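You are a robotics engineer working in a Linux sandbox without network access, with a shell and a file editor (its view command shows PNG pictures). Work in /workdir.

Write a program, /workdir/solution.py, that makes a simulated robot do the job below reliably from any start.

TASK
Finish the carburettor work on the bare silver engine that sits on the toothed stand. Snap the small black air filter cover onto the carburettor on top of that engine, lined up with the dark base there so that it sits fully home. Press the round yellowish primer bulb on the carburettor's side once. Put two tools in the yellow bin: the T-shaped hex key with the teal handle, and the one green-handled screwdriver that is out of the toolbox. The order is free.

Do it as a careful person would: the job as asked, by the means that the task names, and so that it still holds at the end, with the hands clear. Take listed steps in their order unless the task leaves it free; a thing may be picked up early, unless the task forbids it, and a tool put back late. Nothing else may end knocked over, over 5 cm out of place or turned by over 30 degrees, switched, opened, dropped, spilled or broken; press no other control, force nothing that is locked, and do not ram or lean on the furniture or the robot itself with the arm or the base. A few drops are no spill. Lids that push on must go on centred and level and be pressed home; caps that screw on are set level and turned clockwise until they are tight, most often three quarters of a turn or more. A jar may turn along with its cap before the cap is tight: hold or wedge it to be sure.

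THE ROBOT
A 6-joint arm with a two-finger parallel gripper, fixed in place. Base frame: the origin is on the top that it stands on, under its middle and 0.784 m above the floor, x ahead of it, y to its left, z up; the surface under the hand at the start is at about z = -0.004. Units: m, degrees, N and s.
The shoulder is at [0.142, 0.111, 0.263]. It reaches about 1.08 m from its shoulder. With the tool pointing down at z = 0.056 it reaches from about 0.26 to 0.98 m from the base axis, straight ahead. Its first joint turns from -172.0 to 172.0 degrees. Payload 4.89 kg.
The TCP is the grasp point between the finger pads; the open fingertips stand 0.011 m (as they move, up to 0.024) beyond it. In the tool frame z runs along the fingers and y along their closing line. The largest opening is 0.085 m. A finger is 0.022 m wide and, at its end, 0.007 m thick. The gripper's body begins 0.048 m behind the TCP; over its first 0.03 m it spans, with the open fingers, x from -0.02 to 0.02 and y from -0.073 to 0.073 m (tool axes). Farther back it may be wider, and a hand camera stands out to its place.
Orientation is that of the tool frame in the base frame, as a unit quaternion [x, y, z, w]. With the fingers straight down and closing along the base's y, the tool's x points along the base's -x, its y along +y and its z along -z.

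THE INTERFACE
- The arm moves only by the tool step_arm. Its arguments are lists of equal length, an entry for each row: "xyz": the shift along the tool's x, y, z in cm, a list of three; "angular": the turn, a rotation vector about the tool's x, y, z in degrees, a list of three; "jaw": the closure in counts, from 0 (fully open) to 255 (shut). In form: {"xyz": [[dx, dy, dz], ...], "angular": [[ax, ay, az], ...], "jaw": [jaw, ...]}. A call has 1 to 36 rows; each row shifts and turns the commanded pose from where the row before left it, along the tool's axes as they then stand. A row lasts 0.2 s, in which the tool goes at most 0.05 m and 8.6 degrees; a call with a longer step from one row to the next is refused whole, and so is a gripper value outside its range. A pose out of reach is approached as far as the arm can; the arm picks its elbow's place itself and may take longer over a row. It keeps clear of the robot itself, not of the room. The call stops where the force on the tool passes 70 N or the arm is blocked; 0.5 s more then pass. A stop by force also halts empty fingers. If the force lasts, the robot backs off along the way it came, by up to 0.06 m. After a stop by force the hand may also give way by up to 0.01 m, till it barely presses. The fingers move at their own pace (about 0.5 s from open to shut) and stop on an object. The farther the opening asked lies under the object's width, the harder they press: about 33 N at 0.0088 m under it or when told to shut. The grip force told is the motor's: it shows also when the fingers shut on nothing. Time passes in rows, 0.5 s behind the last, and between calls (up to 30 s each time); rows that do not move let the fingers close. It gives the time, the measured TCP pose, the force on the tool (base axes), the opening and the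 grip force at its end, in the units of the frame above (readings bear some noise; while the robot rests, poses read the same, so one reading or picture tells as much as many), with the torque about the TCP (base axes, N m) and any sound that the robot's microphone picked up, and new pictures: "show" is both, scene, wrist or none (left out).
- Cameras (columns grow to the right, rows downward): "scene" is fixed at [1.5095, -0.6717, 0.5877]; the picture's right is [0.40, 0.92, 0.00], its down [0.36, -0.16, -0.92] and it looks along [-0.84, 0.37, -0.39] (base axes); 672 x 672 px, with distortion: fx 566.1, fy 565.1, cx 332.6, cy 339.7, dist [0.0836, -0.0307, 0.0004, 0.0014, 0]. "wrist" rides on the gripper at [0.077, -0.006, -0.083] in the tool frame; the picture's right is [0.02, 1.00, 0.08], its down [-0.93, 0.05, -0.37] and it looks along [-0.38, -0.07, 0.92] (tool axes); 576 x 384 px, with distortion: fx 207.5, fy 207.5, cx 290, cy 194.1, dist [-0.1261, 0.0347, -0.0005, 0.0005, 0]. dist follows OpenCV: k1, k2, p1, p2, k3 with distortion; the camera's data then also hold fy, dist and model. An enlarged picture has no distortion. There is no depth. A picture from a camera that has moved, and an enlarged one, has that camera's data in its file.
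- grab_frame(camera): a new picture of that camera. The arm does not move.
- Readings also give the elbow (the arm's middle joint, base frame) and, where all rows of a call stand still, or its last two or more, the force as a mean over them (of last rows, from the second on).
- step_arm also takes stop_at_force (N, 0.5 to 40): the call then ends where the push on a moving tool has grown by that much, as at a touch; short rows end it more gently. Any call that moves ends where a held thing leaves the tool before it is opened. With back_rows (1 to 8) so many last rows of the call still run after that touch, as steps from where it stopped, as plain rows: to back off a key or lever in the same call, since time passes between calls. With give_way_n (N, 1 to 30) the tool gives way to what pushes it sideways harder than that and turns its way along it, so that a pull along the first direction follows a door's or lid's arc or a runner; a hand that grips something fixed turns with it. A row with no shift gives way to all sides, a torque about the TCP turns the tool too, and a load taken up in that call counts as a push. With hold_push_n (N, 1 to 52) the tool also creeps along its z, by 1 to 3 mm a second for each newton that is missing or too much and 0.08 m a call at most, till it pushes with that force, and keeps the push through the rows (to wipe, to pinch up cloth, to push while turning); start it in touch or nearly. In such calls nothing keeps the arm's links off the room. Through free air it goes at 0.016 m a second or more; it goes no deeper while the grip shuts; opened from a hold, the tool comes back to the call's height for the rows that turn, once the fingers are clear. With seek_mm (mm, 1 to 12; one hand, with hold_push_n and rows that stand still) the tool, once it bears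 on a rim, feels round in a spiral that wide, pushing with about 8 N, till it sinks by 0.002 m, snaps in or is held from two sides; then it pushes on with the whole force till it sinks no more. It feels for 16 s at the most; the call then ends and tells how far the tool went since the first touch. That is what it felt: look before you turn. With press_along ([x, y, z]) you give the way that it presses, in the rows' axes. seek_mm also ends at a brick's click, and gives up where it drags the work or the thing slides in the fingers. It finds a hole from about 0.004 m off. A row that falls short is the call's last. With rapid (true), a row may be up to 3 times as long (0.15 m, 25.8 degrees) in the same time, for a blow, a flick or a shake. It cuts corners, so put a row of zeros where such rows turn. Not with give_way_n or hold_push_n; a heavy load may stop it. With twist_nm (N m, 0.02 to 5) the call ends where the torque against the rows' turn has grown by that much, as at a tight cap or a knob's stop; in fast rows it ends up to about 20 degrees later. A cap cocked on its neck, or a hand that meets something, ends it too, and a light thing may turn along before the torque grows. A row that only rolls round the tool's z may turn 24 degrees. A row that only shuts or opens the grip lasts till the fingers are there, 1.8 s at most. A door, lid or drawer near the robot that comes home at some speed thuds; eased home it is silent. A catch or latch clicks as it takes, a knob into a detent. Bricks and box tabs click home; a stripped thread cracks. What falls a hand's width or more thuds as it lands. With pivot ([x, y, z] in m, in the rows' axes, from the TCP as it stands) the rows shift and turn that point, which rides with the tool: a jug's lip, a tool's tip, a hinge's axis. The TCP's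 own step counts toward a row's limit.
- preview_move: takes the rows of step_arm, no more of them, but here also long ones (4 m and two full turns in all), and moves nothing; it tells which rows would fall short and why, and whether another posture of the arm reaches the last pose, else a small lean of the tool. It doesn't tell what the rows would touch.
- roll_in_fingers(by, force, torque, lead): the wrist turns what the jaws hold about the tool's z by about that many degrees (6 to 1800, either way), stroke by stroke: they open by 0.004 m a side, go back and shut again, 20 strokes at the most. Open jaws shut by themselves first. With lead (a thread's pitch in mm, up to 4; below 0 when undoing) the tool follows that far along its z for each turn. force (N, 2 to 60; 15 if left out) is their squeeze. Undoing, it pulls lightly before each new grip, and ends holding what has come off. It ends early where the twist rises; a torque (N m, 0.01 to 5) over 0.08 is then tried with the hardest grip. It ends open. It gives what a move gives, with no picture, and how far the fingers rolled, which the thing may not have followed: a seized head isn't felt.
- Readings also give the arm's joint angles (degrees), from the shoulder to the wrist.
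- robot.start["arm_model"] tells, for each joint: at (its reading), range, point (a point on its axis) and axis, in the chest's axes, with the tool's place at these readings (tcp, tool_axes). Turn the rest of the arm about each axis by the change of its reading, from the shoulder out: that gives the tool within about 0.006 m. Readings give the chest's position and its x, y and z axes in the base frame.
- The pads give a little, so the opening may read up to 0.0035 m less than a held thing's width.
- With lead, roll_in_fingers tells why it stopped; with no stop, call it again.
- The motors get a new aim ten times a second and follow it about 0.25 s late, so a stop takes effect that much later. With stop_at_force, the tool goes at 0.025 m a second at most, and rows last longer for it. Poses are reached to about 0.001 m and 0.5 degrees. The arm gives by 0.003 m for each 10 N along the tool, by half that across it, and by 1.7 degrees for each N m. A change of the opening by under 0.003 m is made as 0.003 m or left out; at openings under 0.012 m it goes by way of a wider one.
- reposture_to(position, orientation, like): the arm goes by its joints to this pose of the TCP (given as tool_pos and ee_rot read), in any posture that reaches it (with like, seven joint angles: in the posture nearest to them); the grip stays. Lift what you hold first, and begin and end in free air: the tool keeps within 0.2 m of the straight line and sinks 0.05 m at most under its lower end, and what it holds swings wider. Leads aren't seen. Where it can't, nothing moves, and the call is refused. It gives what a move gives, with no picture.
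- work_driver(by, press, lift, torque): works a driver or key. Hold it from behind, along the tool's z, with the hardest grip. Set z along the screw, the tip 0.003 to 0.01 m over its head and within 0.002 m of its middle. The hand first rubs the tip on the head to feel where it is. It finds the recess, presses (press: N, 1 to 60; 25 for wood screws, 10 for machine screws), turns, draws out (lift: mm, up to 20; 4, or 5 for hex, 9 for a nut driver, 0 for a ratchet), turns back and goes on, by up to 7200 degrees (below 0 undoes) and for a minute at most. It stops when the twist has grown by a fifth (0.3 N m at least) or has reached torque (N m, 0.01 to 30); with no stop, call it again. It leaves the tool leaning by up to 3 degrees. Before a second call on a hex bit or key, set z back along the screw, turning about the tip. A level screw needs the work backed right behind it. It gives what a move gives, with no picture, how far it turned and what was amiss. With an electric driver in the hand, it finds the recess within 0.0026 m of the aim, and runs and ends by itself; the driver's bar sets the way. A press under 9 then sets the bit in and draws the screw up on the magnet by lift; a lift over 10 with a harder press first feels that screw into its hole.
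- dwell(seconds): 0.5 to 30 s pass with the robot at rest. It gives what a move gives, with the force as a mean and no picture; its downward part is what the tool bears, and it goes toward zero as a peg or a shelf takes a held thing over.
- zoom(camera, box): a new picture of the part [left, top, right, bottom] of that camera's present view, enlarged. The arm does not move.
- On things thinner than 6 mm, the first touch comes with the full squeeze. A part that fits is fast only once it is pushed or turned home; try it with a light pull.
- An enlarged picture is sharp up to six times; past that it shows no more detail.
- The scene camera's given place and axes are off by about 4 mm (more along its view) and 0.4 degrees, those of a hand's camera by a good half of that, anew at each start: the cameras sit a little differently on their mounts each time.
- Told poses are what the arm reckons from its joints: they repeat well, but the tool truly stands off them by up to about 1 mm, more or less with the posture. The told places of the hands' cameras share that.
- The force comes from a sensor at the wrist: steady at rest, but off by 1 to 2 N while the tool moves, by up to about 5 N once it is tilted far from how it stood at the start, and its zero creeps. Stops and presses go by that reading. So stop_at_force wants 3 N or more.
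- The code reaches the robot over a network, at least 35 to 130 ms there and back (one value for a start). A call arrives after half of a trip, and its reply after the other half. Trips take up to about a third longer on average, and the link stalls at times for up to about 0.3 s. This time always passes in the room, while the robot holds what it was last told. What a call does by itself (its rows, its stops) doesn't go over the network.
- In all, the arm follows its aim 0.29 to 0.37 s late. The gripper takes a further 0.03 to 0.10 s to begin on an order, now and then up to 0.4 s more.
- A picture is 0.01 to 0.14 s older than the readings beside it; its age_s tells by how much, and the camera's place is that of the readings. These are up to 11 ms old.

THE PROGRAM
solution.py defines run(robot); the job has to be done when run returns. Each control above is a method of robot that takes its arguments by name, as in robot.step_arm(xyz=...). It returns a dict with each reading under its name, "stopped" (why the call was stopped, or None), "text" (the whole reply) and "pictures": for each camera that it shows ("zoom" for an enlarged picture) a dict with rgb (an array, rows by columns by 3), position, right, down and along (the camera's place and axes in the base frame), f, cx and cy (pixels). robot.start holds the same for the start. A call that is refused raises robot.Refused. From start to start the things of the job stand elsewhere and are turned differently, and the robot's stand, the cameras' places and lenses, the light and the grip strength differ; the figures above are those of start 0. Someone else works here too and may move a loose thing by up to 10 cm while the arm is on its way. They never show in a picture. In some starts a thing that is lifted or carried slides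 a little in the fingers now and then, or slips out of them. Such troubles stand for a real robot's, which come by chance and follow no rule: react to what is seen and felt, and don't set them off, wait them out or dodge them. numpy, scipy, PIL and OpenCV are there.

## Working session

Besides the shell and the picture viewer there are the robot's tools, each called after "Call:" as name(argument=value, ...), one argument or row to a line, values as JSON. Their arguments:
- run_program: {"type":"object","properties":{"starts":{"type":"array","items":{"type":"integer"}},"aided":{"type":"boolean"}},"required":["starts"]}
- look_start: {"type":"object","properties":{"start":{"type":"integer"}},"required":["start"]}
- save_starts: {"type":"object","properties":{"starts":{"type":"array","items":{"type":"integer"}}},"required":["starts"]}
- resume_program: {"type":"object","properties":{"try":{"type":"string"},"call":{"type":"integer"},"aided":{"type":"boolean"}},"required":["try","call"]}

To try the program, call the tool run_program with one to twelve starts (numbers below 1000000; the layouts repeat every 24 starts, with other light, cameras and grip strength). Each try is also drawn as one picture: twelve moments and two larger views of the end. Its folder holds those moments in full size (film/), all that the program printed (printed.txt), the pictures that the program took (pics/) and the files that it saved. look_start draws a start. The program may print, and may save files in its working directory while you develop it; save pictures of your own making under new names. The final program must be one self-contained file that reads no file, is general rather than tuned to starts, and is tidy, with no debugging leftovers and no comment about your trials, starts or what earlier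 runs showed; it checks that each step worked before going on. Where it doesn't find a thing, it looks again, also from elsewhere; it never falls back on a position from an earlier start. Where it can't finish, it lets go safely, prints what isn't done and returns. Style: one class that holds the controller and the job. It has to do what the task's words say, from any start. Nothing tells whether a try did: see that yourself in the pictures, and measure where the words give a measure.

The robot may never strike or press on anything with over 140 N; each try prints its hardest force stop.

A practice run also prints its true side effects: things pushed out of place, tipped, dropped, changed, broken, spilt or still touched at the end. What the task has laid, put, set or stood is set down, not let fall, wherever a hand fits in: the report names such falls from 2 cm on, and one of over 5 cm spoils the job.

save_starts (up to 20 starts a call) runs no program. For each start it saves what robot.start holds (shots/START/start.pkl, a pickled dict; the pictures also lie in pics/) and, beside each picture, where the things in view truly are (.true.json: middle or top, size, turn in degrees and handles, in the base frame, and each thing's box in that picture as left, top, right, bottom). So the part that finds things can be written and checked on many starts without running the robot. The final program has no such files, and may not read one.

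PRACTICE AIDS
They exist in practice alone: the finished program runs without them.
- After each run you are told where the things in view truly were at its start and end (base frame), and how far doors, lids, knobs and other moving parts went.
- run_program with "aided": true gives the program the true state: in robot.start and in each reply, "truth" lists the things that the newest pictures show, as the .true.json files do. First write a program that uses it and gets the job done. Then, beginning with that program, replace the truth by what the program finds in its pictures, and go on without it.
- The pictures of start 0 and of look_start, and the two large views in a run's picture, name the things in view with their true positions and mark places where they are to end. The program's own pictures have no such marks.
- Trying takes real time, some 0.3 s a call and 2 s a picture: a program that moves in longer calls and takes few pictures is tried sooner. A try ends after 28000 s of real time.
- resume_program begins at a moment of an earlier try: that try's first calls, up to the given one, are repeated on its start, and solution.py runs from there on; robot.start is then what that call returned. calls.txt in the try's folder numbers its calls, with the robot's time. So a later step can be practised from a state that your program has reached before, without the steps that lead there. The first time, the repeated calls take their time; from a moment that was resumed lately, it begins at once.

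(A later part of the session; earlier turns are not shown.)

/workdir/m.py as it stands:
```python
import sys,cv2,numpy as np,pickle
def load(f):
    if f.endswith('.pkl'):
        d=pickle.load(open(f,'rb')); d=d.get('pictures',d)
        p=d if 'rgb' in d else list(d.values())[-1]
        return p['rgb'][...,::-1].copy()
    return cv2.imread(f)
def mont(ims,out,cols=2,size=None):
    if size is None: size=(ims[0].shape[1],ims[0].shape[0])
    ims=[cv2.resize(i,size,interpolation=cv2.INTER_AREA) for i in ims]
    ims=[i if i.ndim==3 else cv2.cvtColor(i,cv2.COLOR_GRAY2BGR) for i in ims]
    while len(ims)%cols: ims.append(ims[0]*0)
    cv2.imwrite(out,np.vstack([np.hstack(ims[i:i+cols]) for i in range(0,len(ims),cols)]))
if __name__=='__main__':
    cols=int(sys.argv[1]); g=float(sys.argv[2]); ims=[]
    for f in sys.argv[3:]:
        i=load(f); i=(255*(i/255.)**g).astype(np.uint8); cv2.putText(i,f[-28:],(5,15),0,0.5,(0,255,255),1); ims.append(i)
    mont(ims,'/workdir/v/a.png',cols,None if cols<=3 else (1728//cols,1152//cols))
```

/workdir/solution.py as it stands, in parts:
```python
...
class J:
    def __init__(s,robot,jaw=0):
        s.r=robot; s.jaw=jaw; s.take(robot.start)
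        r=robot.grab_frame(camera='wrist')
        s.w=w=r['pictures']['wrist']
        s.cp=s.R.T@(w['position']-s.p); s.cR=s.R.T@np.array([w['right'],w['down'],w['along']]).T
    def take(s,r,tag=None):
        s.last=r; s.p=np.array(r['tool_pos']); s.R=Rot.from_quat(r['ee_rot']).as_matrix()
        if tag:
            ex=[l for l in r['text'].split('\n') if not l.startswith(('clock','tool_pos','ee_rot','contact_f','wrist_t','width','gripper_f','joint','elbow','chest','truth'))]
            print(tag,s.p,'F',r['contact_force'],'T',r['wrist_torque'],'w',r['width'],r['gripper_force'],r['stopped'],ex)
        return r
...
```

View /workdir/v/a.png

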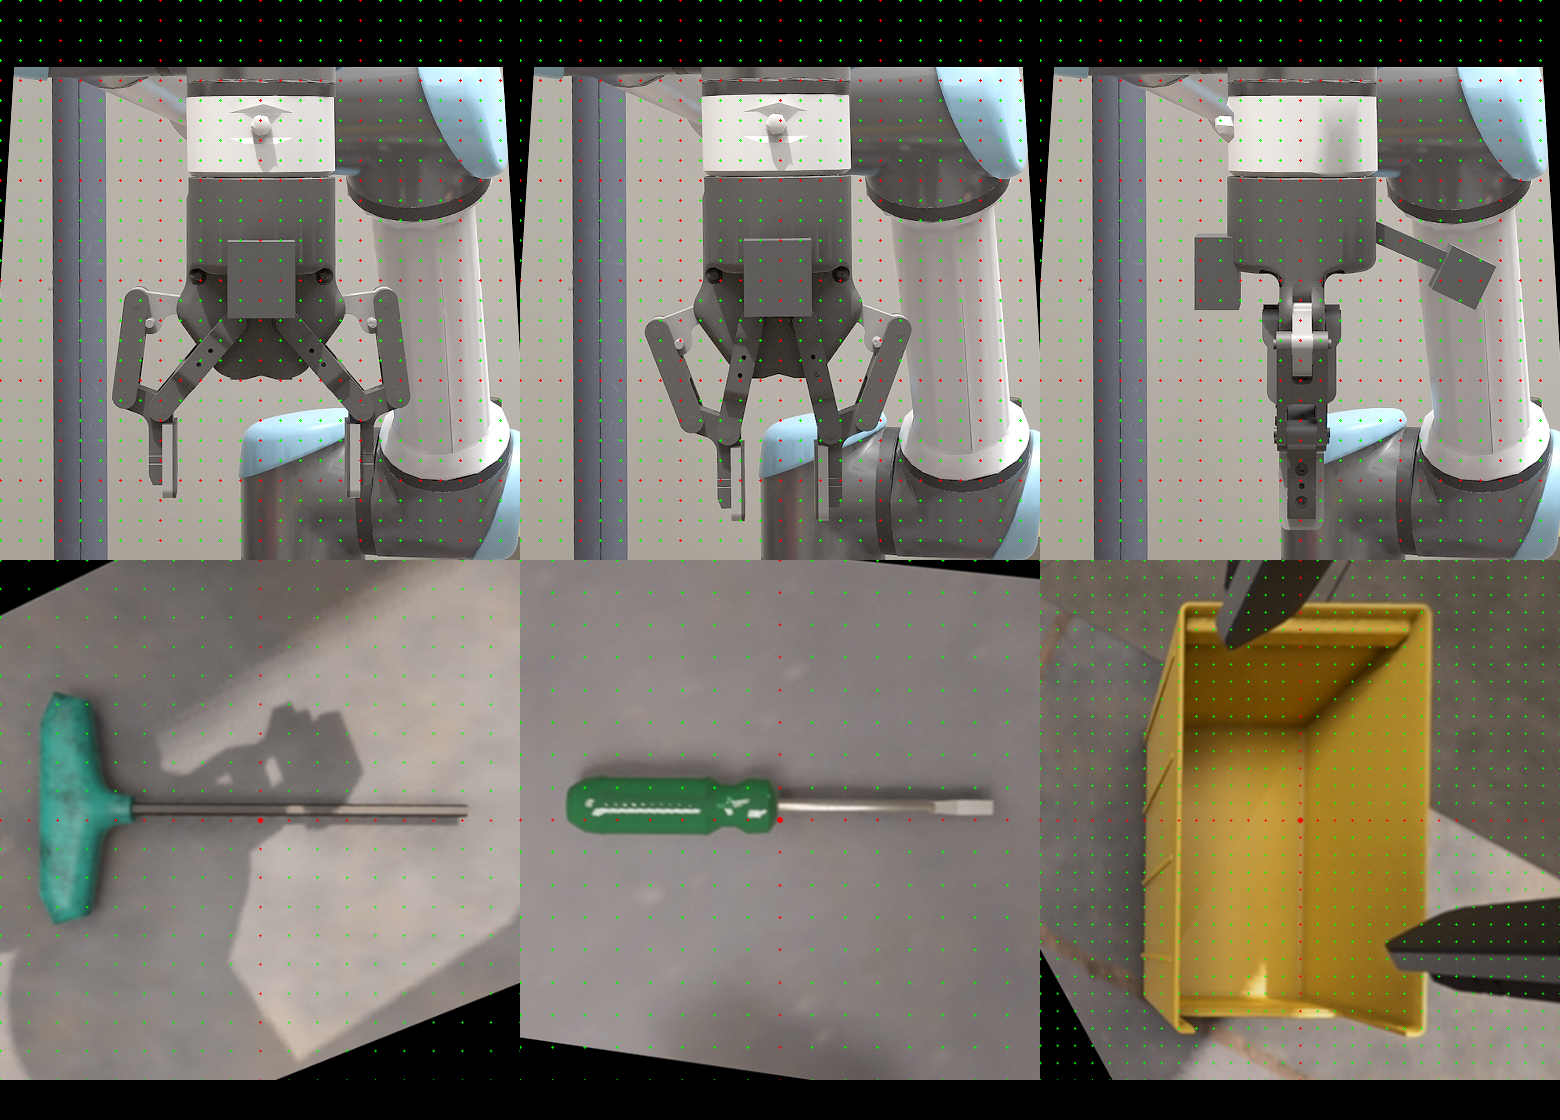

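```bash
cd /workdir; mkdir -p src
cat > src/a_head.py <<'E'
"""Carburettor job: two tools into the yellow bin, primer bulb pressed, filter cover snapped on."""
from itertools import product
from types import SimpleNamespace

import cv2
import numpy as np
from scipy import ndimage
from scipy.optimize import least_squares
from scipy.spatial import cKDTree
from scipy.spatial.transform import Rotation

MM = 0.001
UP = np.array([0.0, 0.0, 1.0])


# ---------------------------------------------------------------- geometry

def unit(v):
    return v / np.linalg.norm(v, axis=-1, keepdims=True)


def turn(vector):
    """Rotation matrix of a rotation vector."""
    return Rotation.from_rotvec(vector).as_matrix()


def about_z(angle):
    return turn(np.multiply.outer(angle, UP))


def hand_axes(yaw, pitch=0.0, roll=0.0):
    """Fingers down and the tool's x along yaw; then leaned about the tool's x and y."""
    return about_z(yaw) @ turn([np.pi + roll, 0, 0]) @ turn([0, pitch, 0])


def heading(v):
    return np.arctan2(v[..., 1], v[..., 0])


def along_line(corners, step):
    """Evenly spaced points on a polyline."""
    corners = np.asarray(corners, float)
    run = np.r_[0, np.cumsum(np.linalg.norm(np.diff(corners, axis=0), axis=1))]
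    at = np.linspace(0, run[-1], max(2, int(run[-1] / step) + 1))
    return np.stack([np.interp(at, run, column) for column in corners.T], axis=1)


def tip_reach(opening):
    """How far the fingertips stand beyond the TCP at this opening."""
    return np.interp(opening / MM, [0, 18, 31, 45, 58, 72, 85], [23.4, 23.7, 22.9, 21.2, 18.9, 15, 10.5]) * MM


E
cat > src/c_motion.py <<'E'
class CarburettorJob:
    """Controller and job. A step that cannot be done raises RuntimeError."""

    def __init__(self, robot):
        self.robot = robot
        self.heard = []
        self.read(robot.start)
        self.pos, self.rot = self.true_pos, self.true_rot
        self.opening = 0.085
        self.table = 0.0
        self.load = np.zeros((0, 4))
        self.obstacles = {}
        self.tree = None
        self.mount = np.zeros(6)
        self.measure_arm(robot.start)
        self.set_up_cameras(robot.start["pictures"])

    # ------------------------------------------------------------ arm model

    def measure_arm(self, start):
        model = start["arm_model"]
        point, left = np.array(model["point"]), np.array(model["axis"][1])
        self.shoulder = point[0] + start["chest position"]
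        self.offsets = (point - point[0]) @ left
        flat = point - np.outer(self.offsets, left)
        self.upper, self.fore, self.link = (np.linalg.norm(flat[b] - flat[a]) for a, b in ((1, 3), (3, 4), (5, 6)))
        self.hand = point[5, 2] - model["tcp"][2]
        self.link = np.linalg.norm((point[6] - point[5])[:2])

    def joints(self, pos, rot):
        """Pan, lift, bend, pitch, swing and roll for tool poses; NaN where they are out of reach."""
        z = rot[..., 2]
        wrist = pos - self.hand * z - self.shoulder
        with np.errstate(invalid="ignore"):
            pan = heading(wrist) - np.arcsin(self.offsets[5] / np.hypot(wrist[..., 0], wrist[..., 1]))
            out = np.stack([np.cos(pan), np.sin(pan), 0 * pan], -1)
            left = np.cross(UP, out)
            link = unit(np.cross(z, left))
            end = wrist - self.link * link
            u, v = np.sum(end * out, -1), end[..., 2]
            bend = np.arccos((u * u + v * v - self.upper ** 2 - self.fore ** 2) / (2 * self.upper * self.fore))
        lift = np.arctan2(v, u) + np.arctan2(self.fore * np.sin(bend), self.upper + self.fore * np.cos(bend))
        pitch = np.arctan2(link[..., 2], np.sum(link * out, -1))
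        swing = np.arcsin(np.sum(z * left, -1))
        roll = np.arctan2(np.sum(rot[..., 1] * link, -1), -np.sum(rot[..., 0] * link, -1))
        return np.stack([pan, lift, bend, pitch, swing, roll], -1)

    @staticmethod
    def in_range(q):
        pan, _, bend, _, _, roll = np.moveaxis(np.degrees(q), -1, 0)
        return (abs(pan) < 115) & (bend > 14) & (bend < 160) & (abs(roll) < 172)

    def posture(self, q):
        """Tool position and axes, elbow, forearm's end and the arm's left for joint values."""
        pan, lift, bend, pitch, swing, roll = np.moveaxis(q[..., None], -2, 0)
        out = np.concatenate([np.cos(pan), np.sin(pan), 0 * pan], -1)
        left = np.cross(UP, out)

        def raised(angle):
            return np.cos(angle) * out + np.sin(angle) * UP

        elbow = self.shoulder + self.upper * raised(lift)
        end = elbow + self.fore * raised(lift - bend)
        link = raised(pitch)
        z = np.cos(swing) * raised(pitch - np.pi / 2) + np.sin(swing) * left
        x = -np.cos(roll) * link - np.sin(roll) * np.cross(z, link)
        pos = end + self.offsets[5] * left + self.link * link + self.hand * z
        return pos, np.stack([x, np.cross(z, x), z], -1), elbow, end, left

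    def arm_balls(self, q):
        """Centres and radii of balls that cover the arm's links."""
        pos, rot, elbow, end, left = self.posture(q)
        upper, fore, wrist = (self.offsets[i] * left for i in (1, 3, 5))
        neck = pos - self.hand * rot[..., 2]
        links = [((self.shoulder + elbow) / 2 + upper, elbow + upper, 0.052, 6),
                 (elbow + fore, elbow + 1.1 * upper, 0.062, 5),
                 (elbow + fore, end + fore, 0.044, 13),
                 (end - 2 * fore, end + wrist, 0.045, 5),
                 (end + wrist, neck, 0.052, 3),
                 (neck, pos - 0.125 * rot[..., 2], 0.041, 6)]
        centres = np.concatenate([np.linspace(a, b, n, axis=-2) for a, b, _, n in links], -2)
        return centres, np.concatenate([[radius] * n for _, _, radius, n in links])

    def hand_balls(self, opening):
        """Balls (x, y, z, radius in the tool frame) that cover the gripper and its camera."""
        half, tip = opening / 2 / MM, tip_reach(opening) / MM
        knuckle = np.interp(half, [0, 17, 43], [54, 59, 62]), np.interp(half, [0, 17, 43], [-68, -76, -90])
        side = [(x, half + 6, tip - back, 7) for x in (-5, 5) for back in (7, 19, 31)]
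        side += [(0, half + 8, tip - 46, 15), (0, 22, -68, 21), (0, 22, -90, 22), (-41, 7, -95, 15), (-41, 7, -112, 15)]
        side += [(0, y, z, 8) for y, z in np.linspace((half + 24, tip - 50), knuckle, 6)]
        side += [(24, 14, -115, 15), (-24, 14, -115, 15)]
        side = np.array(side) * MM
        camera = self.eye - 0.018 * self.eye_axes[:, 2]
        return np.vstack([side, side * [1, -1, 1, 1], [*camera, 0.022], [0.052, 0, -0.118, 0.012]])

    def set_obstacle(self, name, points):
        self.obstacles[name] = points
        self.tree = cKDTree(np.vstack(list(self.obstacles.values())))

    def gap(self, centres, radii):
        """Least free distance (up to 5 cm) between each set of balls and the known obstacles."""
        if self.tree is None:
            return np.full(centres.shape[:-2], 0.05)
        distance = self.tree.query(centres, distance_upper_bound=0.05 + radii.max())[0]
        return np.minimum((distance - radii).min(-1), 0.05)

    def clearance(self, q, opening=None):
        """Free distance round the arm, the hand and its load; -1 where the joints can't do it."""
        balls = np.vstack([self.hand_balls(self.opening if opening is None else opening), self.load])
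        result = np.full(q.shape[:-1], -1.0)
        ok = self.in_range(q)
        pos, rot = self.posture(q[ok])[:2]
        hand = pos[:, None] + balls[:, :3] @ rot.swapaxes(1, 2)
        arm, radii = self.arm_balls(q[ok])
        over_table = (arm[..., 2] - radii).min(-1) - self.table
        result[ok] = np.minimum.reduce([self.gap(hand, balls[:, 3]), self.gap(arm, radii), over_table])
        return result

    # ------------------------------------------------------------ moving

    def read(self, reply):
        self.reply = reply
        self.true_pos = np.array(reply["tool_pos"])
        self.true_rot = Rotation.from_quat(reply["ee_rot"]).as_matrix()
        self.force = np.array(reply.get("mean force", reply["contact_force"]))
        self.width = reply["width"]
        if reply.get("heard"):
            self.heard.append(str(reply["heard"]))

    def rows(self, poses):
        """The arguments of step_arm that lead from the commanded pose through these poses."""
        steps = list(zip([(self.pos, self.rot)] + poses, poses))
        jaw = int(np.clip(round(255 - self.opening / 0.085 * 255), 0, 255))
        return dict(xyz=[(100 * a[1].T @ (b[0] - a[0])).tolist() for a, b in steps],
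                    angular=[Rotation.from_matrix(a[1].T @ b[1]).as_rotvec(degrees=True).tolist() for a, b in steps],
                    jaw=[jaw] * len(steps))

    def send(self, poses, **options):
        """Go through the poses, a row each. Returns why the arm stopped, or None."""
        for first in range(0, len(poses), 36):
            part = poses[first:first + 36]
            self.read(self.robot.step_arm(**self.rows(part), **options))
            self.pos, self.rot = part[-1]
            astray = np.linalg.norm(self.true_pos - self.pos) > 0.008 + 0.0004 * np.linalg.norm(self.force)
            if self.reply["stopped"] or astray:
                self.pos, self.rot = self.true_pos, self.true_rot
                return self.reply["stopped"] or "the arm fell short"
        return None

    def rest(self, rows=2):
        return self.send([(self.pos, self.rot)] * rows)

    def set_jaw(self, opening):
        self.opening = opening
        return self.rest(1)

    def slide(self, pos, rot=None, step=0.02, settle=1, **options):
        """Move the tool along a straight line."""
        twist = Rotation.from_matrix(self.rot.T @ (self.rot if rot is None else rot)).as_rotvec()
        count = int(np.ceil(max(np.linalg.norm(pos - self.pos) / step, np.linalg.norm(twist) / 0.1, 1)))
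        shares = list(np.arange(1, count + 1) / count) + [1] * settle
        return self.send([(self.pos + s * (pos - self.pos), self.rot @ turn(s * twist)) for s in shares], **options)

    def touch(self, pos, force=4.0):
        """Creep towards pos; tells whether something was met on the way."""
        return self.slide(pos, step=0.003, settle=0, stop_at_force=force) is not None

    def trim(self, pos, rot):
        """Go to a pose nearby and take out what the servos leave over."""
        self.slide(pos, rot, step=0.01, settle=3)
        for _ in range(2):
            if np.linalg.norm(pos - self.true_pos) > 0.4 * MM:
                self.slide(self.pos + pos - self.true_pos, settle=3)

    def route(self, goal):
        """A way through joint space to the goal: the most direct one that keeps clear, else the clearest."""
        start = self.joints(self.pos, self.rot)

        def hub(q, height, radius):
            pos, rot = self.posture(q)[:2]
            out = (pos - self.shoulder) * [1, 1, 0]
            out *= np.clip(np.linalg.norm(out), 0.36, radius) / np.linalg.norm(out)
            upright = self.joints(self.shoulder * [1, 1, 0] + out + max(height, pos[2]) * UP, hand_axes(0))
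            return np.r_[upright[:5], q[5]]

        ways = [[start, goal]]
        for height, radius in ((0.25, 0.85), (0.4, 0.78), (0.4, 0.62), (0.5, 0.7), (0.5, 0.5)):
            a, b = hub(start, height, radius), hub(goal, height, radius)
            ways += [[start, a, goal], [start, b, goal], [start, a, b, goal]]
        best = (-np.inf, None)
        for way in ways:
            q = along_line(np.array(way) * JOINT_SWEEP, 0.012) / JOINT_SWEEP
            free = self.clearance(q)
            steps = np.arange(len(q))
            wanted = np.minimum.reduce([free[0] + 0.002 * steps, free[-1] + 0.002 * steps[::-1], 0.035 + 0 * steps])
            merit = (free - wanted).min()
            if merit > best[0]:
                best = (merit, q, (free - np.minimum(wanted, 0.003)).min())
            if merit > -0.002:
                break
        return best[1] if best[2] > -0.004 else None

    def travel(self, pos, rot):
        """Go to a pose round the obstacles. Tells whether the tool got there."""
        goal = self.joints(pos, rot)
        q = self.route(goal) if self.in_range(goal) else None
        if q is None:
            return False
        places, axes = self.posture(q)[:2]
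        turns = Rotation.from_matrix(axes[:-1].swapaxes(1, 2) @ axes[1:]).magnitude()
        pace = 0.7 if len(self.load) else 1.0
        cost = np.r_[0, np.cumsum(np.maximum(np.linalg.norm(np.diff(places, axis=0), axis=1) / 0.045, turns / 0.135))]
        count = int(np.ceil(cost[-1] / pace)) + 2
        speed = np.minimum(np.minimum(np.arange(1, count + 1), np.arange(count, 0, -1)), 3)
        at = np.cumsum(speed) / speed.sum() * cost[-1]
        poses = list(zip(*self.posture(np.stack([np.interp(at, cost, joint) for joint in q.T], -1))[:2]))
        return self.send(poses + poses[-1:]) is None

E
cat > /tmp/collect.py <<'E'
    def set_up_cameras(self, pictures):
        w = pictures["wrist"]; self.w=w
        self.eye = self.rot.T @ (w["position"] - self.pos)
        self.eye_axes = self.rot.T @ np.array([w["right"], w["down"], w["along"]]).T
    def zoom(s,P,half):
        Rc=s.true_rot@s.eye_axes; c=s.true_pos+s.true_rot@s.eye; w=s.w; W,H=576,384
        q=Rc.T@(np.array(P)-c); x=q[:2]/q[2]; r2=x@x; x=x*(1+w['dist'][0]*r2+w['dist'][1]*r2*r2)
        u=x*w['f']+[w['cx'],w['cy']]; h=half/q[2]*w['f']
        return s.robot.zoom(camera='wrist',box=[max(0,int(u[0]-h)),max(0,int(u[1]-h)),min(W,int(u[0]+h)),min(H,int(u[1]+h))])
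    def view(self,P,dist,yaw=None):
        C=[]
        q0=self.joints(self.pos,self.rot)
        out=unit((P-self.shoulder)*[1,1,0])
        for y in (np.radians(np.arange(0,360,20)) if yaw is None else yaw+np.radians([0,-15,15,-30,30])):
            for lean in (0,0.2,0.4,0.6):
                R=turn(np.cross(out,UP)*lean)@hand_axes(y)
                sight=R@unit(np.array([-0.2,0,1]))
                p=P-sight*dist-R@self.eye; q=self.joints(p,R)
                cost=lean*3+(abs(q[5]-q0[5])*0.2 if yaw is None else abs(y-yaw))
                C.append((cost,p,R,q))
        fr=self.clearance(np.array([c[3] for c in C]))
        C=sorted([c for c,f in zip(C,fr) if f>0.015],key=lambda c:c[0])
        for c in C[:3]:
            if self.travel(c[1],c[2]): self.rest(1); return True
            print('travel failed',self.reply['stopped'])
        print('no view',P); return False
JOINT_SWEEP = np.array([0.8, 0.8, 0.5, 0.3, 0.25, 0.1])
def run(robot):
    import pickle
    j=CarburettorJob(robot); D={'start':robot.start,'survey':[]}
    T={t['name']:t for t in robot.start['truth']}
    def grab():
        r=robot.grab_frame(camera='wrist'); T.update({t['name']:t for t in r['truth']}); return r['pictures']['wrist']
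    def zoom(P,h):
        r=j.zoom(P,h); T.update({t['name']:t for t in r['truth']}); p=r['pictures']['zoom']; p['truth']=dict(T); return p
    def pair():
        a=grab(); s=j.slide(j.pos+j.rot@j.eye_axes[:,0]*0.045,step=0.045,settle=2); b=grab()
        if s: print(s)
        a['truth']=dict(T)
        return a,b
    sc=robot.start['pictures']['scene']; L=sc['position']+sc['along']*(0.1-sc['position'][2])/sc['along'][2]
    az0=heading(L-j.shoulder); print('az0',np.degrees(az0),L)
    for r,da,lean in [(0.45,-30,0),(0.45,0,0),(0.45,30,0),(0.74,30,0.15),(0.74,0,0.15),(0.74,-30,0.15)]:
        az=np.clip(az0+np.radians(da),-1.6,1.9); p=j.shoulder*[1,1,0]+[r*np.cos(az),r*np.sin(az),0.48]; R=hand_axes(az+np.pi,-lean)
        ok=j.travel(p,R); j.rest(1)
        if not ok: print(r,da,j.reply['text'])
        D['survey'].append(pair())
    print(np.degrees(j.joints(j.pos,j.rot)),j.reply['joint angles'])
    c=T['carburettor']; Rc=about_z(np.radians(c['yaw'])); B=np.array(c['centre'])+Rc@[-0.0045,-0.0044,0.019]
    g=np.array(list(product(np.arange(-0.15,0.11,0.02),np.arange(-0.1,0.11,0.02),[-0.25,-0.2,-0.15,-0.1,-0.05]))+list(product(np.arange(-0.04,0.05,0.01),np.arange(-0.05,0.05,0.01),[0])))
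    j.set_obstacle('engine',B+g@Rc.T)
    b=T['parts bin']; j.set_obstacle('bin',np.array(b['centre'])+np.array(list(product(np.linspace(-.5,.5,10),np.linspace(-.5,.5,15),[.5])))*b['size']@about_z(np.radians(b['yaw'])).T)
    az=heading(B-j.shoulder); D['plate']=[]
    for d,dy in [(0.24,0),(0.15,-100),(0.15,0),(0.15,100)]:
        if j.view(B,d,az+np.pi+np.radians(dy)): D['plate'].append(zoom(B,0.06 if d<0.2 else 0.09))
    K=np.array(c['centre'])+Rc@[-0.209,0.043,-0.256]
    for n,P,d in [('cover',K,0.3),('driver',np.array(T['short green screwdriver']['centre']),0.3),('key',np.array(T['four millimetre tee hex key']['centre']),0.3),('bin',np.array(b['centre']),0.36)]:
        if j.view(P,d):
            D[n]=[zoom(P,0.1 if n!='bin' else 0.2),*pair()]
    print(robot.preview_move(xyz=[[50,0,0],[0,80,0]],angular=[[0,0,0]]*2,jaw=[0,0]))
    D['truth']=T
    pickle.dump(D,open('data.pkl','wb'))
E
cat src/a_head.py src/c_motion.py /tmp/collect.py > solution.py; cp /tmp/collect.py src/x_collect.py; python3 - <<'E'
import pickle,numpy as np,sys
sys.path.insert(0,'/workdir')
import solution as S
from types import SimpleNamespace as N
j=S.CarburettorJob(N(start=pickle.load(open('/workdir/shots/0/start.pkl','rb'))))
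q=j.joints(j.pos,j.rot);print(np.degrees(q),j.upper,j.fore,j.link,j.hand,j.offsets)
R=S.hand_axes(2.5,0.3,0.2);p=np.array([.6,-.3,.1]);q=j.joints(p,R);P=j.posture(q);print(P[0]-p,abs(P[1]-R).max(), S.hand_axes(np.pi,-0.15))
E
```

```text
[-36.4821662  107.21364503  99.45621628   0.           0.
 -36.4821662 ] 0.42503129001300133 0.3919616518987195 0.10010244752252566 0.24209999999999998 [0.         0.138007   0.138007   0.00700088 0.00694222 0.13400866
 0.13400796]
[ 1.11022302e-16  0.00000000e+00 -8.32667268e-17] 1.1102230246251565e-16 [[-9.88771078e-01  1.22464680e-16  1.49438132e-01]
 [ 1.39390427e-16  1.00000000e+00  1.02788641e-16]
 [-1.49438132e-01  1.22464680e-16 -9.88771078e-01]]
```

Call:
run_program(
  starts=[0,13],
  aided=true,
)

```text
start 0: the program ran to its end; ended at 76 s after 67 calls; force stops 0; side effects: none; picture: runs/012_start0/film.png
truly, at the start (base frame, m): carburettor middle [0.447, -0.259, 0.265], turned 48.0 degrees; primer bulb middle [0.465, -0.22, 0.262], slid to -0.0 (shut 0.0, open 0.006); four millimetre tee hex key middle [0.871, 0.029, 0.004], turned -132.0 degrees; parts bin middle [0.805, -0.599, 0.055], turned -68.0 degrees; short green screwdriver middle [0.485, -0.471, 0.004], turned -172.0 degrees; throttle lever middle [0.432, -0.221, 0.262], turned to -0.0 degrees (shut 0.0, open 60.0); right carburettor screw middle [0.44, -0.23, 0.262], turned 48.0 degrees; left carburettor screw middle [0.447, -0.259, 0.262], turned 48.0 degrees; choke lever middle [0.473, -0.286, 0.274], turned to 0.0 degrees (shut 0.0, open 40.0); intake block middle [0.444, -0.244, 0.237], turned 48.0 degrees; spark plug middle [0.396, -0.192, 0.185], turned 48.0 degrees; bare engine middle [0.452, -0.266, 0.201],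 turned 48.0 degrees; starter cup middle [0.466, -0.275, 0.197], turned to 0.0 degrees (shut 0.0, open 360.0); stop switch wire middle [0.363, -0.313, 0.207]; sprocket engine stand middle [0.453, -0.251, 0.066], turned 83.0 degrees
truly, at the end (base frame, m): carburettor middle [0.447, -0.259, 0.265], turned 48.0 degrees; primer bulb middle [0.465, -0.22, 0.262], slid to -0.0 (shut 0.0, open 0.006); four millimetre tee hex key middle [0.871, 0.029, 0.004], turned -132.0 degrees; parts bin middle [0.805, -0.599, 0.055], turned -68.0 degrees; short green screwdriver middle [0.485, -0.471, 0.004], turned -172.0 degrees; choke lever middle [0.473, -0.286, 0.274], turned to 0.0 degrees (shut 0.0, open 40.0); starter cup middle [0.466, -0.275, 0.197], turned to 0.0 degrees (shut 0.0, open 360.0); bare engine middle [0.452, -0.266, 0.201], turned 48.0 degrees; intake block middle [0.444, -0.244, 0.237], turned 48.0 degrees; oily cotton rag middle [0.669, -0.22, 0.01]; sprocket engine stand middle [0.453, -0.251, 0.066], turned 83.0 degrees
truly, parts that move: primer bulb slides from 0 (shut) to 6 (open) mm: -0 at the start, -0 to -0 on the way, -0 at the end; throttle lever turns from 0 (shut) to 60 (open) degrees: -0 at the start, -0 to -0 on the way, -0 at the end; choke lever turns from 0 (shut) to 40 (open) degrees: 0 at the start, 0 to 0 on the way, 0 at the end; starter cup turns from 0 (shut) to 360 (open) degrees: 0 at the start, 0 to 0 on the way, 0 at the end
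az0 -28.165626257418904 [ 0.46428685 -0.21636453  0.1       ]
[-65.47845061  60.90485265  51.13624435   8.52549157   1.08991594
  -7.23158337] [-65.5, 29.0, 0.0, 51.3, 88.9, 88.8, -7.2]
{'stopped': None, 'text': "would fall short: row 2 (row 2: the arm would meet the robot's body; short by 0.309 m and 0.0 degrees; no clear posture reaches the last pose from here)", 'would fall short': "row 2 (row 2: the arm would meet the robot's body; short by 0.309 m and 0.0 degrees; no clear posture reaches the last pose from here)", 'truth': [{'name': 'carburettor', 'centre': [0.447, -0.259, 0.265], 'size': [0.069, 0.089, 0.037], 'yaw': 48.0, 'tilt': 0, 'foot_top_z': [0.247, 0.284]}, {'name': 'primer bulb', 'centre': [0.465, -0.22, 0.262], 'moves': 'slides', 'axis': [-0.66, -0.75, 0.0], 'now': -0.0, 'shut_open': [0.0, 0.006]}, {'name': 'four millimetre tee hex key', 'centre': [0.871, 0.029, 0.004], 'size': [0.15, 0.078, 0.018], 'yaw': -132.0, 'tilt': 0, 'foot_top_z': [-0.004, 0.013]}, {'name': 'parts bin', 'centre': [0.805, -0.599, 0.055], 'size': [0.148, 0.254, 0.119], 'yaw': -68.0, 'tilt': 0, 'foot_top_z': [-0.004, 0.114], 'handles': [[0.69, -0.644, 0.057]]}, {'name': 'short green screwdriver', 'centre': [0.485, -0.471, 0.004], 'size': [0.132, 0.019, 0.016], 'yaw': -172.0, 'tilt': 0, 'foot_top_z': [-0.004, 0.012]}, {'name': 'choke lever', 'centre': [0.473, -0.286, 0.274], 'moves': 'turns', 'axis': [0.0, 0.0, 1.0], 'pivot': [0.459, -0.274, 0.275], 'now': 0.0, 'shut_open': [0.0, 40.0]}, {'name': 'starter cup', 'centre': [0.466, -0.275, 0.197], 'handles': [[0.507, -0.228, 0.197]], 'moves': 'turns', 'axis': [0.66, 0.75, 0.0], 'pivot': [0.425, -0.321, 0.197], 'now': 0.0, 'shut_open': [0.0, 360.0]}, {'name': 'bare engine', 'centre': [0.452, -0.266, 0.201], 'size': [0.119, 0.16, 0.13], 'yaw':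 48.0, 'tilt': 0, 'foot_top_z': [0.136, 0.266]}, {'name': 'intake block', 'centre': [0.444, -0.244, 0.237], 'size': [0.049, 0.04, 0.02], 'yaw': 48.0, 'tilt': 0, 'foot_top_z': [0.227, 0.247]}, {'name': 'oily cotton rag', 'centre': [0.669, -0.22, 0.01], 'corners': [[0.637, -0.237, 0.001], [0.68, -0.259, 0.016], [0.705, -0.221, 0.011], [0.664, -0.174, 0.011]], 'top_z': 0.03}, {'name': 'sprocket engine stand', 'centre': [0.453, -0.251, 0.066], 'size': [0.222, 0.193, 0.14], 'yaw': 83.0, 'tilt': 0, 'foot_top_z': [-0.004, 0.136]}], 'pictures': {}}

start 13: the program ran to its end; ended at 79 s after 67 calls; force stops 0; side effects: none; picture: runs/012_start13/film.png
truly, at the start (base frame, m): carburettor middle [0.863, 0.365, 0.264], turned -37.0 degrees; primer bulb middle [0.903, 0.35, 0.261], slid to -0.0 (shut 0.0, open 0.006); four millimetre tee hex key middle [1.064, -0.073, 0.003], turned 80.0 degrees; parts bin middle [0.515, -0.047, 0.06], turned -99.0 degrees; short green screwdriver middle [0.737, -0.056, 0.003], turned 37.0 degrees
truly, at the end (base frame, m): carburettor middle [0.863, 0.365, 0.264], turned -37.0 degrees; primer bulb middle [0.903, 0.35, 0.261], slid to -0.0 (shut 0.0, open 0.006); four millimetre tee hex key middle [1.064, -0.073, 0.003], turned 80.0 degrees; parts bin middle [0.515, -0.047, 0.06], turned -99.0 degrees; short green screwdriver middle [0.737, -0.056, 0.003], turned 37.0 degrees
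truly, parts that move: primer bulb slides from 0 (shut) to 6 (open) mm: -0 at the start, -0 to -0 on the way, -0 at the end; choke lever turns from 0 (shut) to 40 (open) degrees: 0 at the start, 0 to 0 on the way, 0 at the end; throttle lever turns from 0 (shut) to 60 (open) degrees: -0 at the start, -0 to -0 on the way, -0 at the end; starter cup turns from 0 (shut) to 360 (open) degrees: 0 at the start, 0 to 0 on the way, 0 at the end
az0 11.91685428252764 [0.67024791 0.128908   0.1       ]
[-25.36600394  60.51039516  50.0095308    8.52605422   1.08547334
  -7.20194305] [-25.4, 29.2, 0.0, 50.5, 88.5, 89.1, -7.2]
{'stopped': None, 'text': 'would fall short: row 2 (row 2: joint 6 at its end (1 is at the shoulder); short by 0.652 m and 1.0 degrees; no clear posture reaches the last pose from here; it does with the tool turned by [-26.0, -15.0, 0.0] degrees about the base axes)', 'would fall short': 'row 2 (row 2: joint 6 at its end (1 is at the shoulder); short by 0.652 m and 1.0 degrees; no clear posture reaches the last pose from here; it does with the tool turned by [-26.0, -15.0, 0.0] degrees about the base axes)', 'truth': [{'name': 'carburettor', 'centre': [0.863, 0.365, 0.264], 'size': [0.069, 0.089, 0.037], 'yaw': -37.0, 'tilt': 0, 'foot_top_z': [0.246, 0.283]}, {'name': 'primer bulb', 'centre': [0.903, 0.35, 0.261], 'moves': 'slides', 'axis': [-0.79, 0.61, 0.0], 'now': -0.0, 'shut_open': [0.0, 0.006]}, {'name': 'four millimetre tee hex key', 'centre': [1.064, -0.073, 0.003], 'size': [0.15, 0.078, 0.018], 'yaw': 80.0, 'tilt': 0, 'foot_top_z': [-0.005, 0.012]}, {'name': 'parts bin', 'centre': [0.515, -0.047, 0.06], 'size': [0.148, 0.224, 0.131], 'yaw': -99.0, 'tilt': 0, 'foot_top_z': [-0.005, 0.125], 'handles': [[0.408, -0.029, 0.062]]}, {'name': 'short green screwdriver',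 'centre': [0.737, -0.056, 0.003], 'size': [0.132, 0.019, 0.016], 'yaw': 37.0, 'tilt': 0, 'foot_top_z': [-0.005, 0.011]}], 'pictures': {}}
```

```bash
cd /workdir; sed -i '/self.upper, self.fore, self.link = /c\        self.upper, self.fore = np.linalg.norm(flat[3] - flat[1]), np.linalg.norm(flat[4] - flat[3])' src/c_motion.py; sed -i '/print(robot.preview_move/d;/print(np.degrees(j.joints/d' src/x_collect.py
cat > src/b_vision.py <<'E'
# ---------------------------------------------------------------- pictures

def make_view(picture, balance):
    """A picture without lens distortion and colour cast, with its camera's data."""
    rgb = np.clip(picture["rgb"] * balance, 0, 255).astype(np.uint8)
    f, centre = picture["f"], np.array([picture["cx"], picture["cy"]])
    if picture.get("dist") is not None:
        lens = np.array([[f, 0, centre[0]], [0, picture.get("fy", f), centre[1]], [0, 0, 1]])
        plain = np.array([[f, 0, centre[0]], [0, f, centre[1]], [0, 0, 1]])
        rgb = cv2.undistort(rgb, lens, np.array(picture["dist"], float), None, plain)
    axes = np.array([picture["right"], picture["down"], picture["along"]], float).T
    return SimpleNamespace(rgb=rgb, f=f, centre=centre, pos=np.array(picture["position"], float), axes=axes,
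                           open=np.ones(rgb.shape[:2], np.uint8))


def remounted(view, mount):
    """The view with its camera shifted by mount[:3] and turned by mount[3:], in its own axes."""
    return SimpleNamespace(**{**vars(view), "pos": view.pos + view.axes @ mount[:3], "axes": view.axes @ turn(mount[3:])})


def grey_balance(rgb):
    """Channel gains that make the dull parts of a picture grey."""
    pixels = rgb.reshape(-1, 3)[::7].astype(float)
    pixels = pixels[(pixels.min(1) > 45) & (pixels.max(1) < 240)]
    gains = np.ones(3)
    for _ in range(3):
        even = pixels * gains
        dull = even[np.ptp(even, axis=1) < 0.2 * even.max(1)]
        if len(dull):
            gains /= np.median(dull / dull.mean(1, keepdims=True), axis=0)
    return gains


def project(view, points):
    local = (points - view.pos) @ view.axes
    return view.f * local[..., :2] / np.maximum(local[..., 2:], 1e-3) + view.centre


def rays(view, pixels):
    flat = (np.asarray(pixels, float) - view.centre) / view.f
    return np.concatenate([flat, np.ones_like(flat[..., :1])], -1) @ view.axes.T


def on_level(view, pixels, height):
    """Where the pixels' rays meet a level plane."""
    ray = rays(view, pixels)
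    return view.pos + ray * (height - view.pos[2]) / np.minimum(ray[..., 2:], -1e-3)


def sample(image, pixels, order=cv2.INTER_LINEAR):
    """The image at a 2-D array of pixel positions; zero outside it."""
    return cv2.remap(image, np.clip(pixels, -9, 9999).astype(np.float32), None, order)


def stereo_points(left, right):
    """The points that two views a few centimetres apart both show."""
    base = right.pos - left.pos
    x = unit(base)
    y = unit(np.cross(left.axes[:, 2], x))
    common = SimpleNamespace(f=left.f, centre=left.centre, axes=np.stack([x, y, np.cross(x, y)], 1))
    rows, columns = np.indices(left.open.shape)
    ray = rays(common, np.stack([columns, rows], -1))
    seen = [project(view, view.pos + ray) for view in (left, right)]
    images = [np.pad(sample(view.rgb, at), ((0, 0), (80, 0), (0, 0))) for view, at in zip((left, right), seen)]
    matcher = cv2.StereoSGBM_create(0, 80, 5, P1=300, P2=1500, disp12MaxDiff=1, preFilterCap=63, uniquenessRatio=20,
                                    speckleWindowSize=80, speckleRange=1, mode=cv2.STEREO_SGBM_MODE_HH)
    shift = matcher.compute(*images)[:, 80:] / 16
    free = [sample(view.open, at, cv2.INTER_NEAREST) > 0 for view, at in zip((left, right), seen)]
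    good = (shift > 4) & (columns > shift + 2) & free[0] & free[1][rows, np.clip(columns - shift, 0, columns).astype(int)]
    return left.pos + ray[good] * (left.f * np.linalg.norm(base) / shift[good])[:, None]


E
cat > src/d_cam.py <<'E'
    # ------------------------------------------------------------ looking

    def set_up_cameras(self, pictures):
        self.balance = {name: grey_balance(picture["rgb"]) for name, picture in pictures.items()}
        self.lens = pictures["wrist"]
        view = make_view(self.lens, 1)
        self.eye, self.eye_axes = self.rot.T @ (view.pos - self.pos), self.rot.T @ view.axes

    def hand_view(self, picture):
        """A view of the hand's camera, with the part that the gripper hides marked."""
        view = make_view(picture, self.balance["wrist"])
        riding = SimpleNamespace(f=view.f, centre=view.centre, pos=self.eye, axes=self.eye_axes)
        half, tip = self.width / 2, tip_reach(self.width)
        boxes = [([-0.022, 0.022], [-0.08, 0.08], [-0.07, -0.048])]
        for side in (1, -1):
            boxes += [([-0.014, 0.014], side * (half + np.array([-0.002, 0.016])), [tip - 0.04, tip + 0.003]),
                      ([-0.02, 0.02], side * (half + np.array([-0.002, 0.036])), [-0.06, tip - 0.034])]
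        for box in boxes:
            corners = project(remounted(riding, self.mount), np.array(list(product(*box))))
            cv2.fillConvexPoly(view.open, cv2.convexHull(corners.astype(np.int32)), 0)
        return remounted(view, self.mount)

E
cat > dev.py <<'E'
import pickle,glob,os,numpy as np,cv2,time
from m import mont
np.set_printoptions(suppress=True,precision=4,linewidth=200)
exec(''.join(open(f).read() for f in sorted(glob.glob('/workdir/src/[a-w]_*.py'))))
def job(D):
    j=CarburettorJob(SimpleNamespace(start=D['start'])); return j
def data(s,run='*'):
    return pickle.load(open(sorted(glob.glob(f'/workdir/runs/{run}_start{s}/data.pkl'))[-1],'rb'))
def hmap(P,res=0.005,stat=np.maximum):
    H=np.full((int(1.5/res),int(1.8/res)),-1.0); i=((P[:,0]+0.2)/res).astype(int); k=((P[:,1]+1.2)/res).astype(int)
    ok=(i>=0)&(k>=0)&(i<H.shape[0])&(k<H.shape[1]); np.maximum.at(H,(i[ok],k[ok]),P[ok,2])
    im=cv2.applyColorMap(np.clip((H+0.03)/0.35*255,0,255).astype(np.uint8),cv2.COLORMAP_TURBO); im[H<-0.1]=0
    return im
E
python3 - <<'E'
from dev import *
ims=[]
for s in (0,13):
    D=data(s); j=job(D); PP=[]
    for a,b in D['survey']:
        t=time.time(); P=stereo_points(j.hand_view(a),j.hand_view(b)); PP.append(P)
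    print(time.time()-t)
    v=j.hand_view(D['survey'][1][0])
    ims+=[v.rgb[...,::-1]//(2-v.open[...,None])+(1-v.open[...,None])*np.uint8([0,0,80]),hmap(PP[1]),hmap(np.vstack(PP))]
mont(ims,'v/a.png',3,(600,500))
E
```

```text
0.10254907608032227
0.09690618515014648
```

View /workdir/v/a.png

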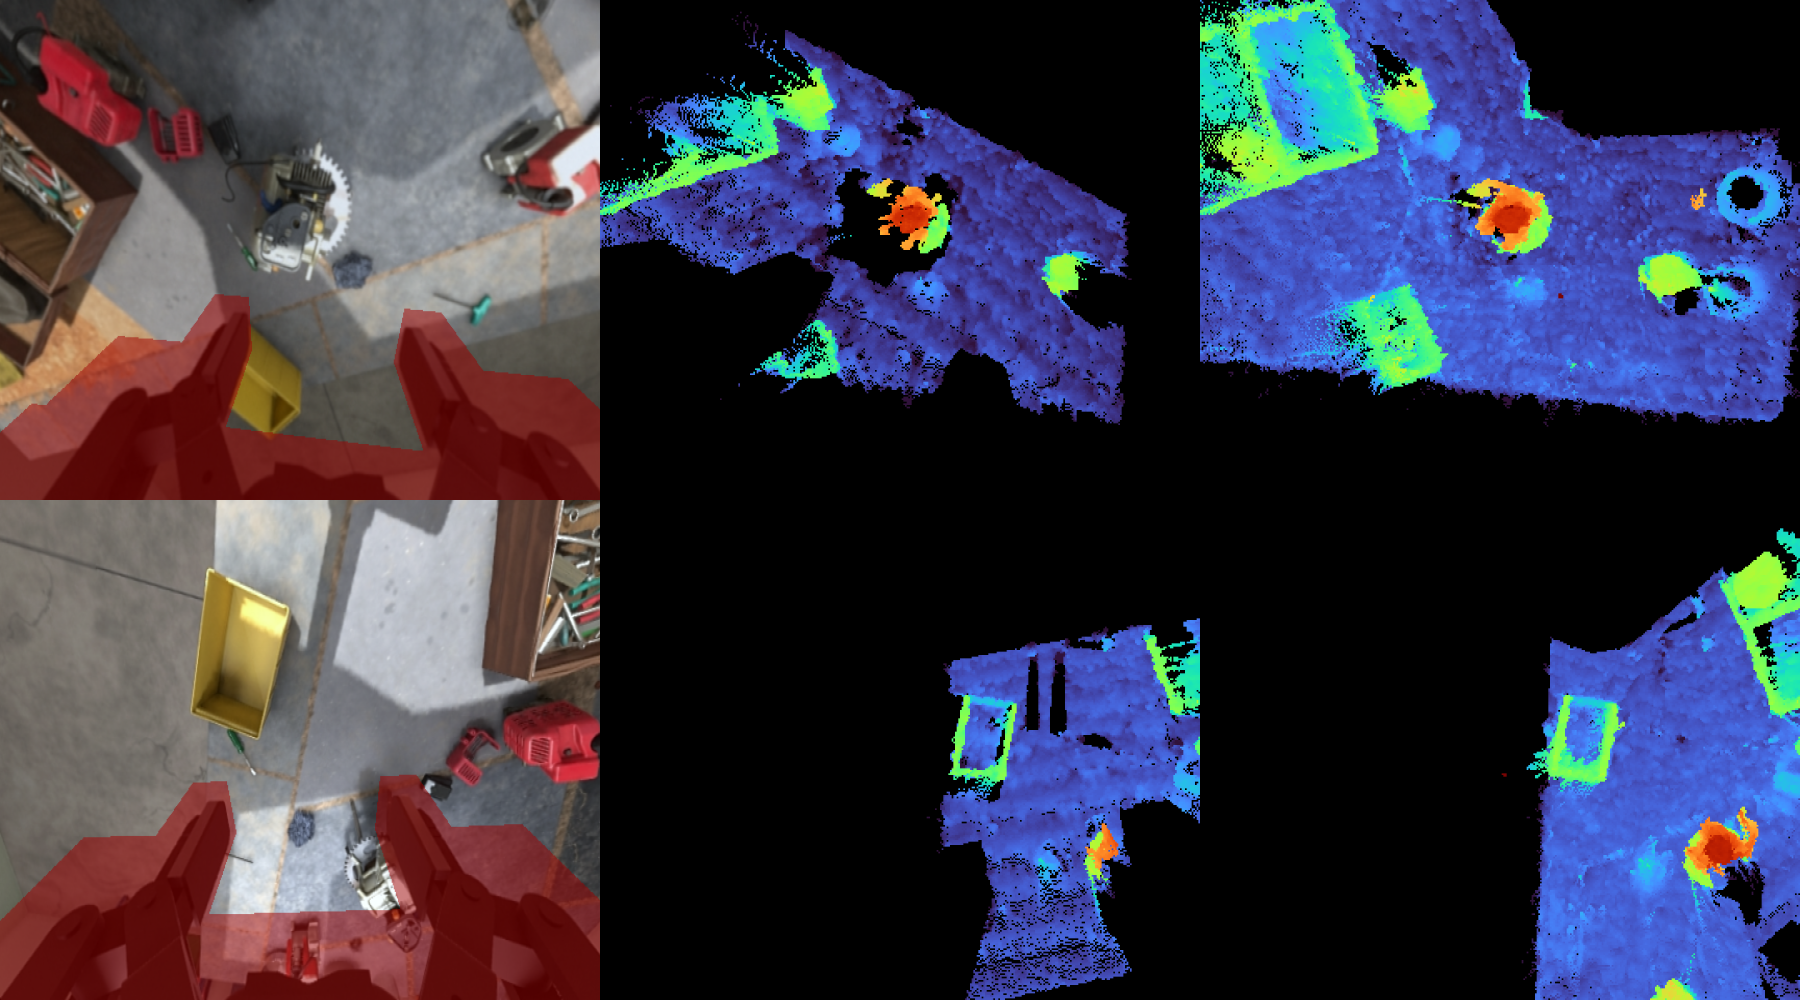

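```bash
cd /workdir; cat src/a_head.py src/c_motion.py src/x_collect.py > solution.py
```

```text
(no output)
```

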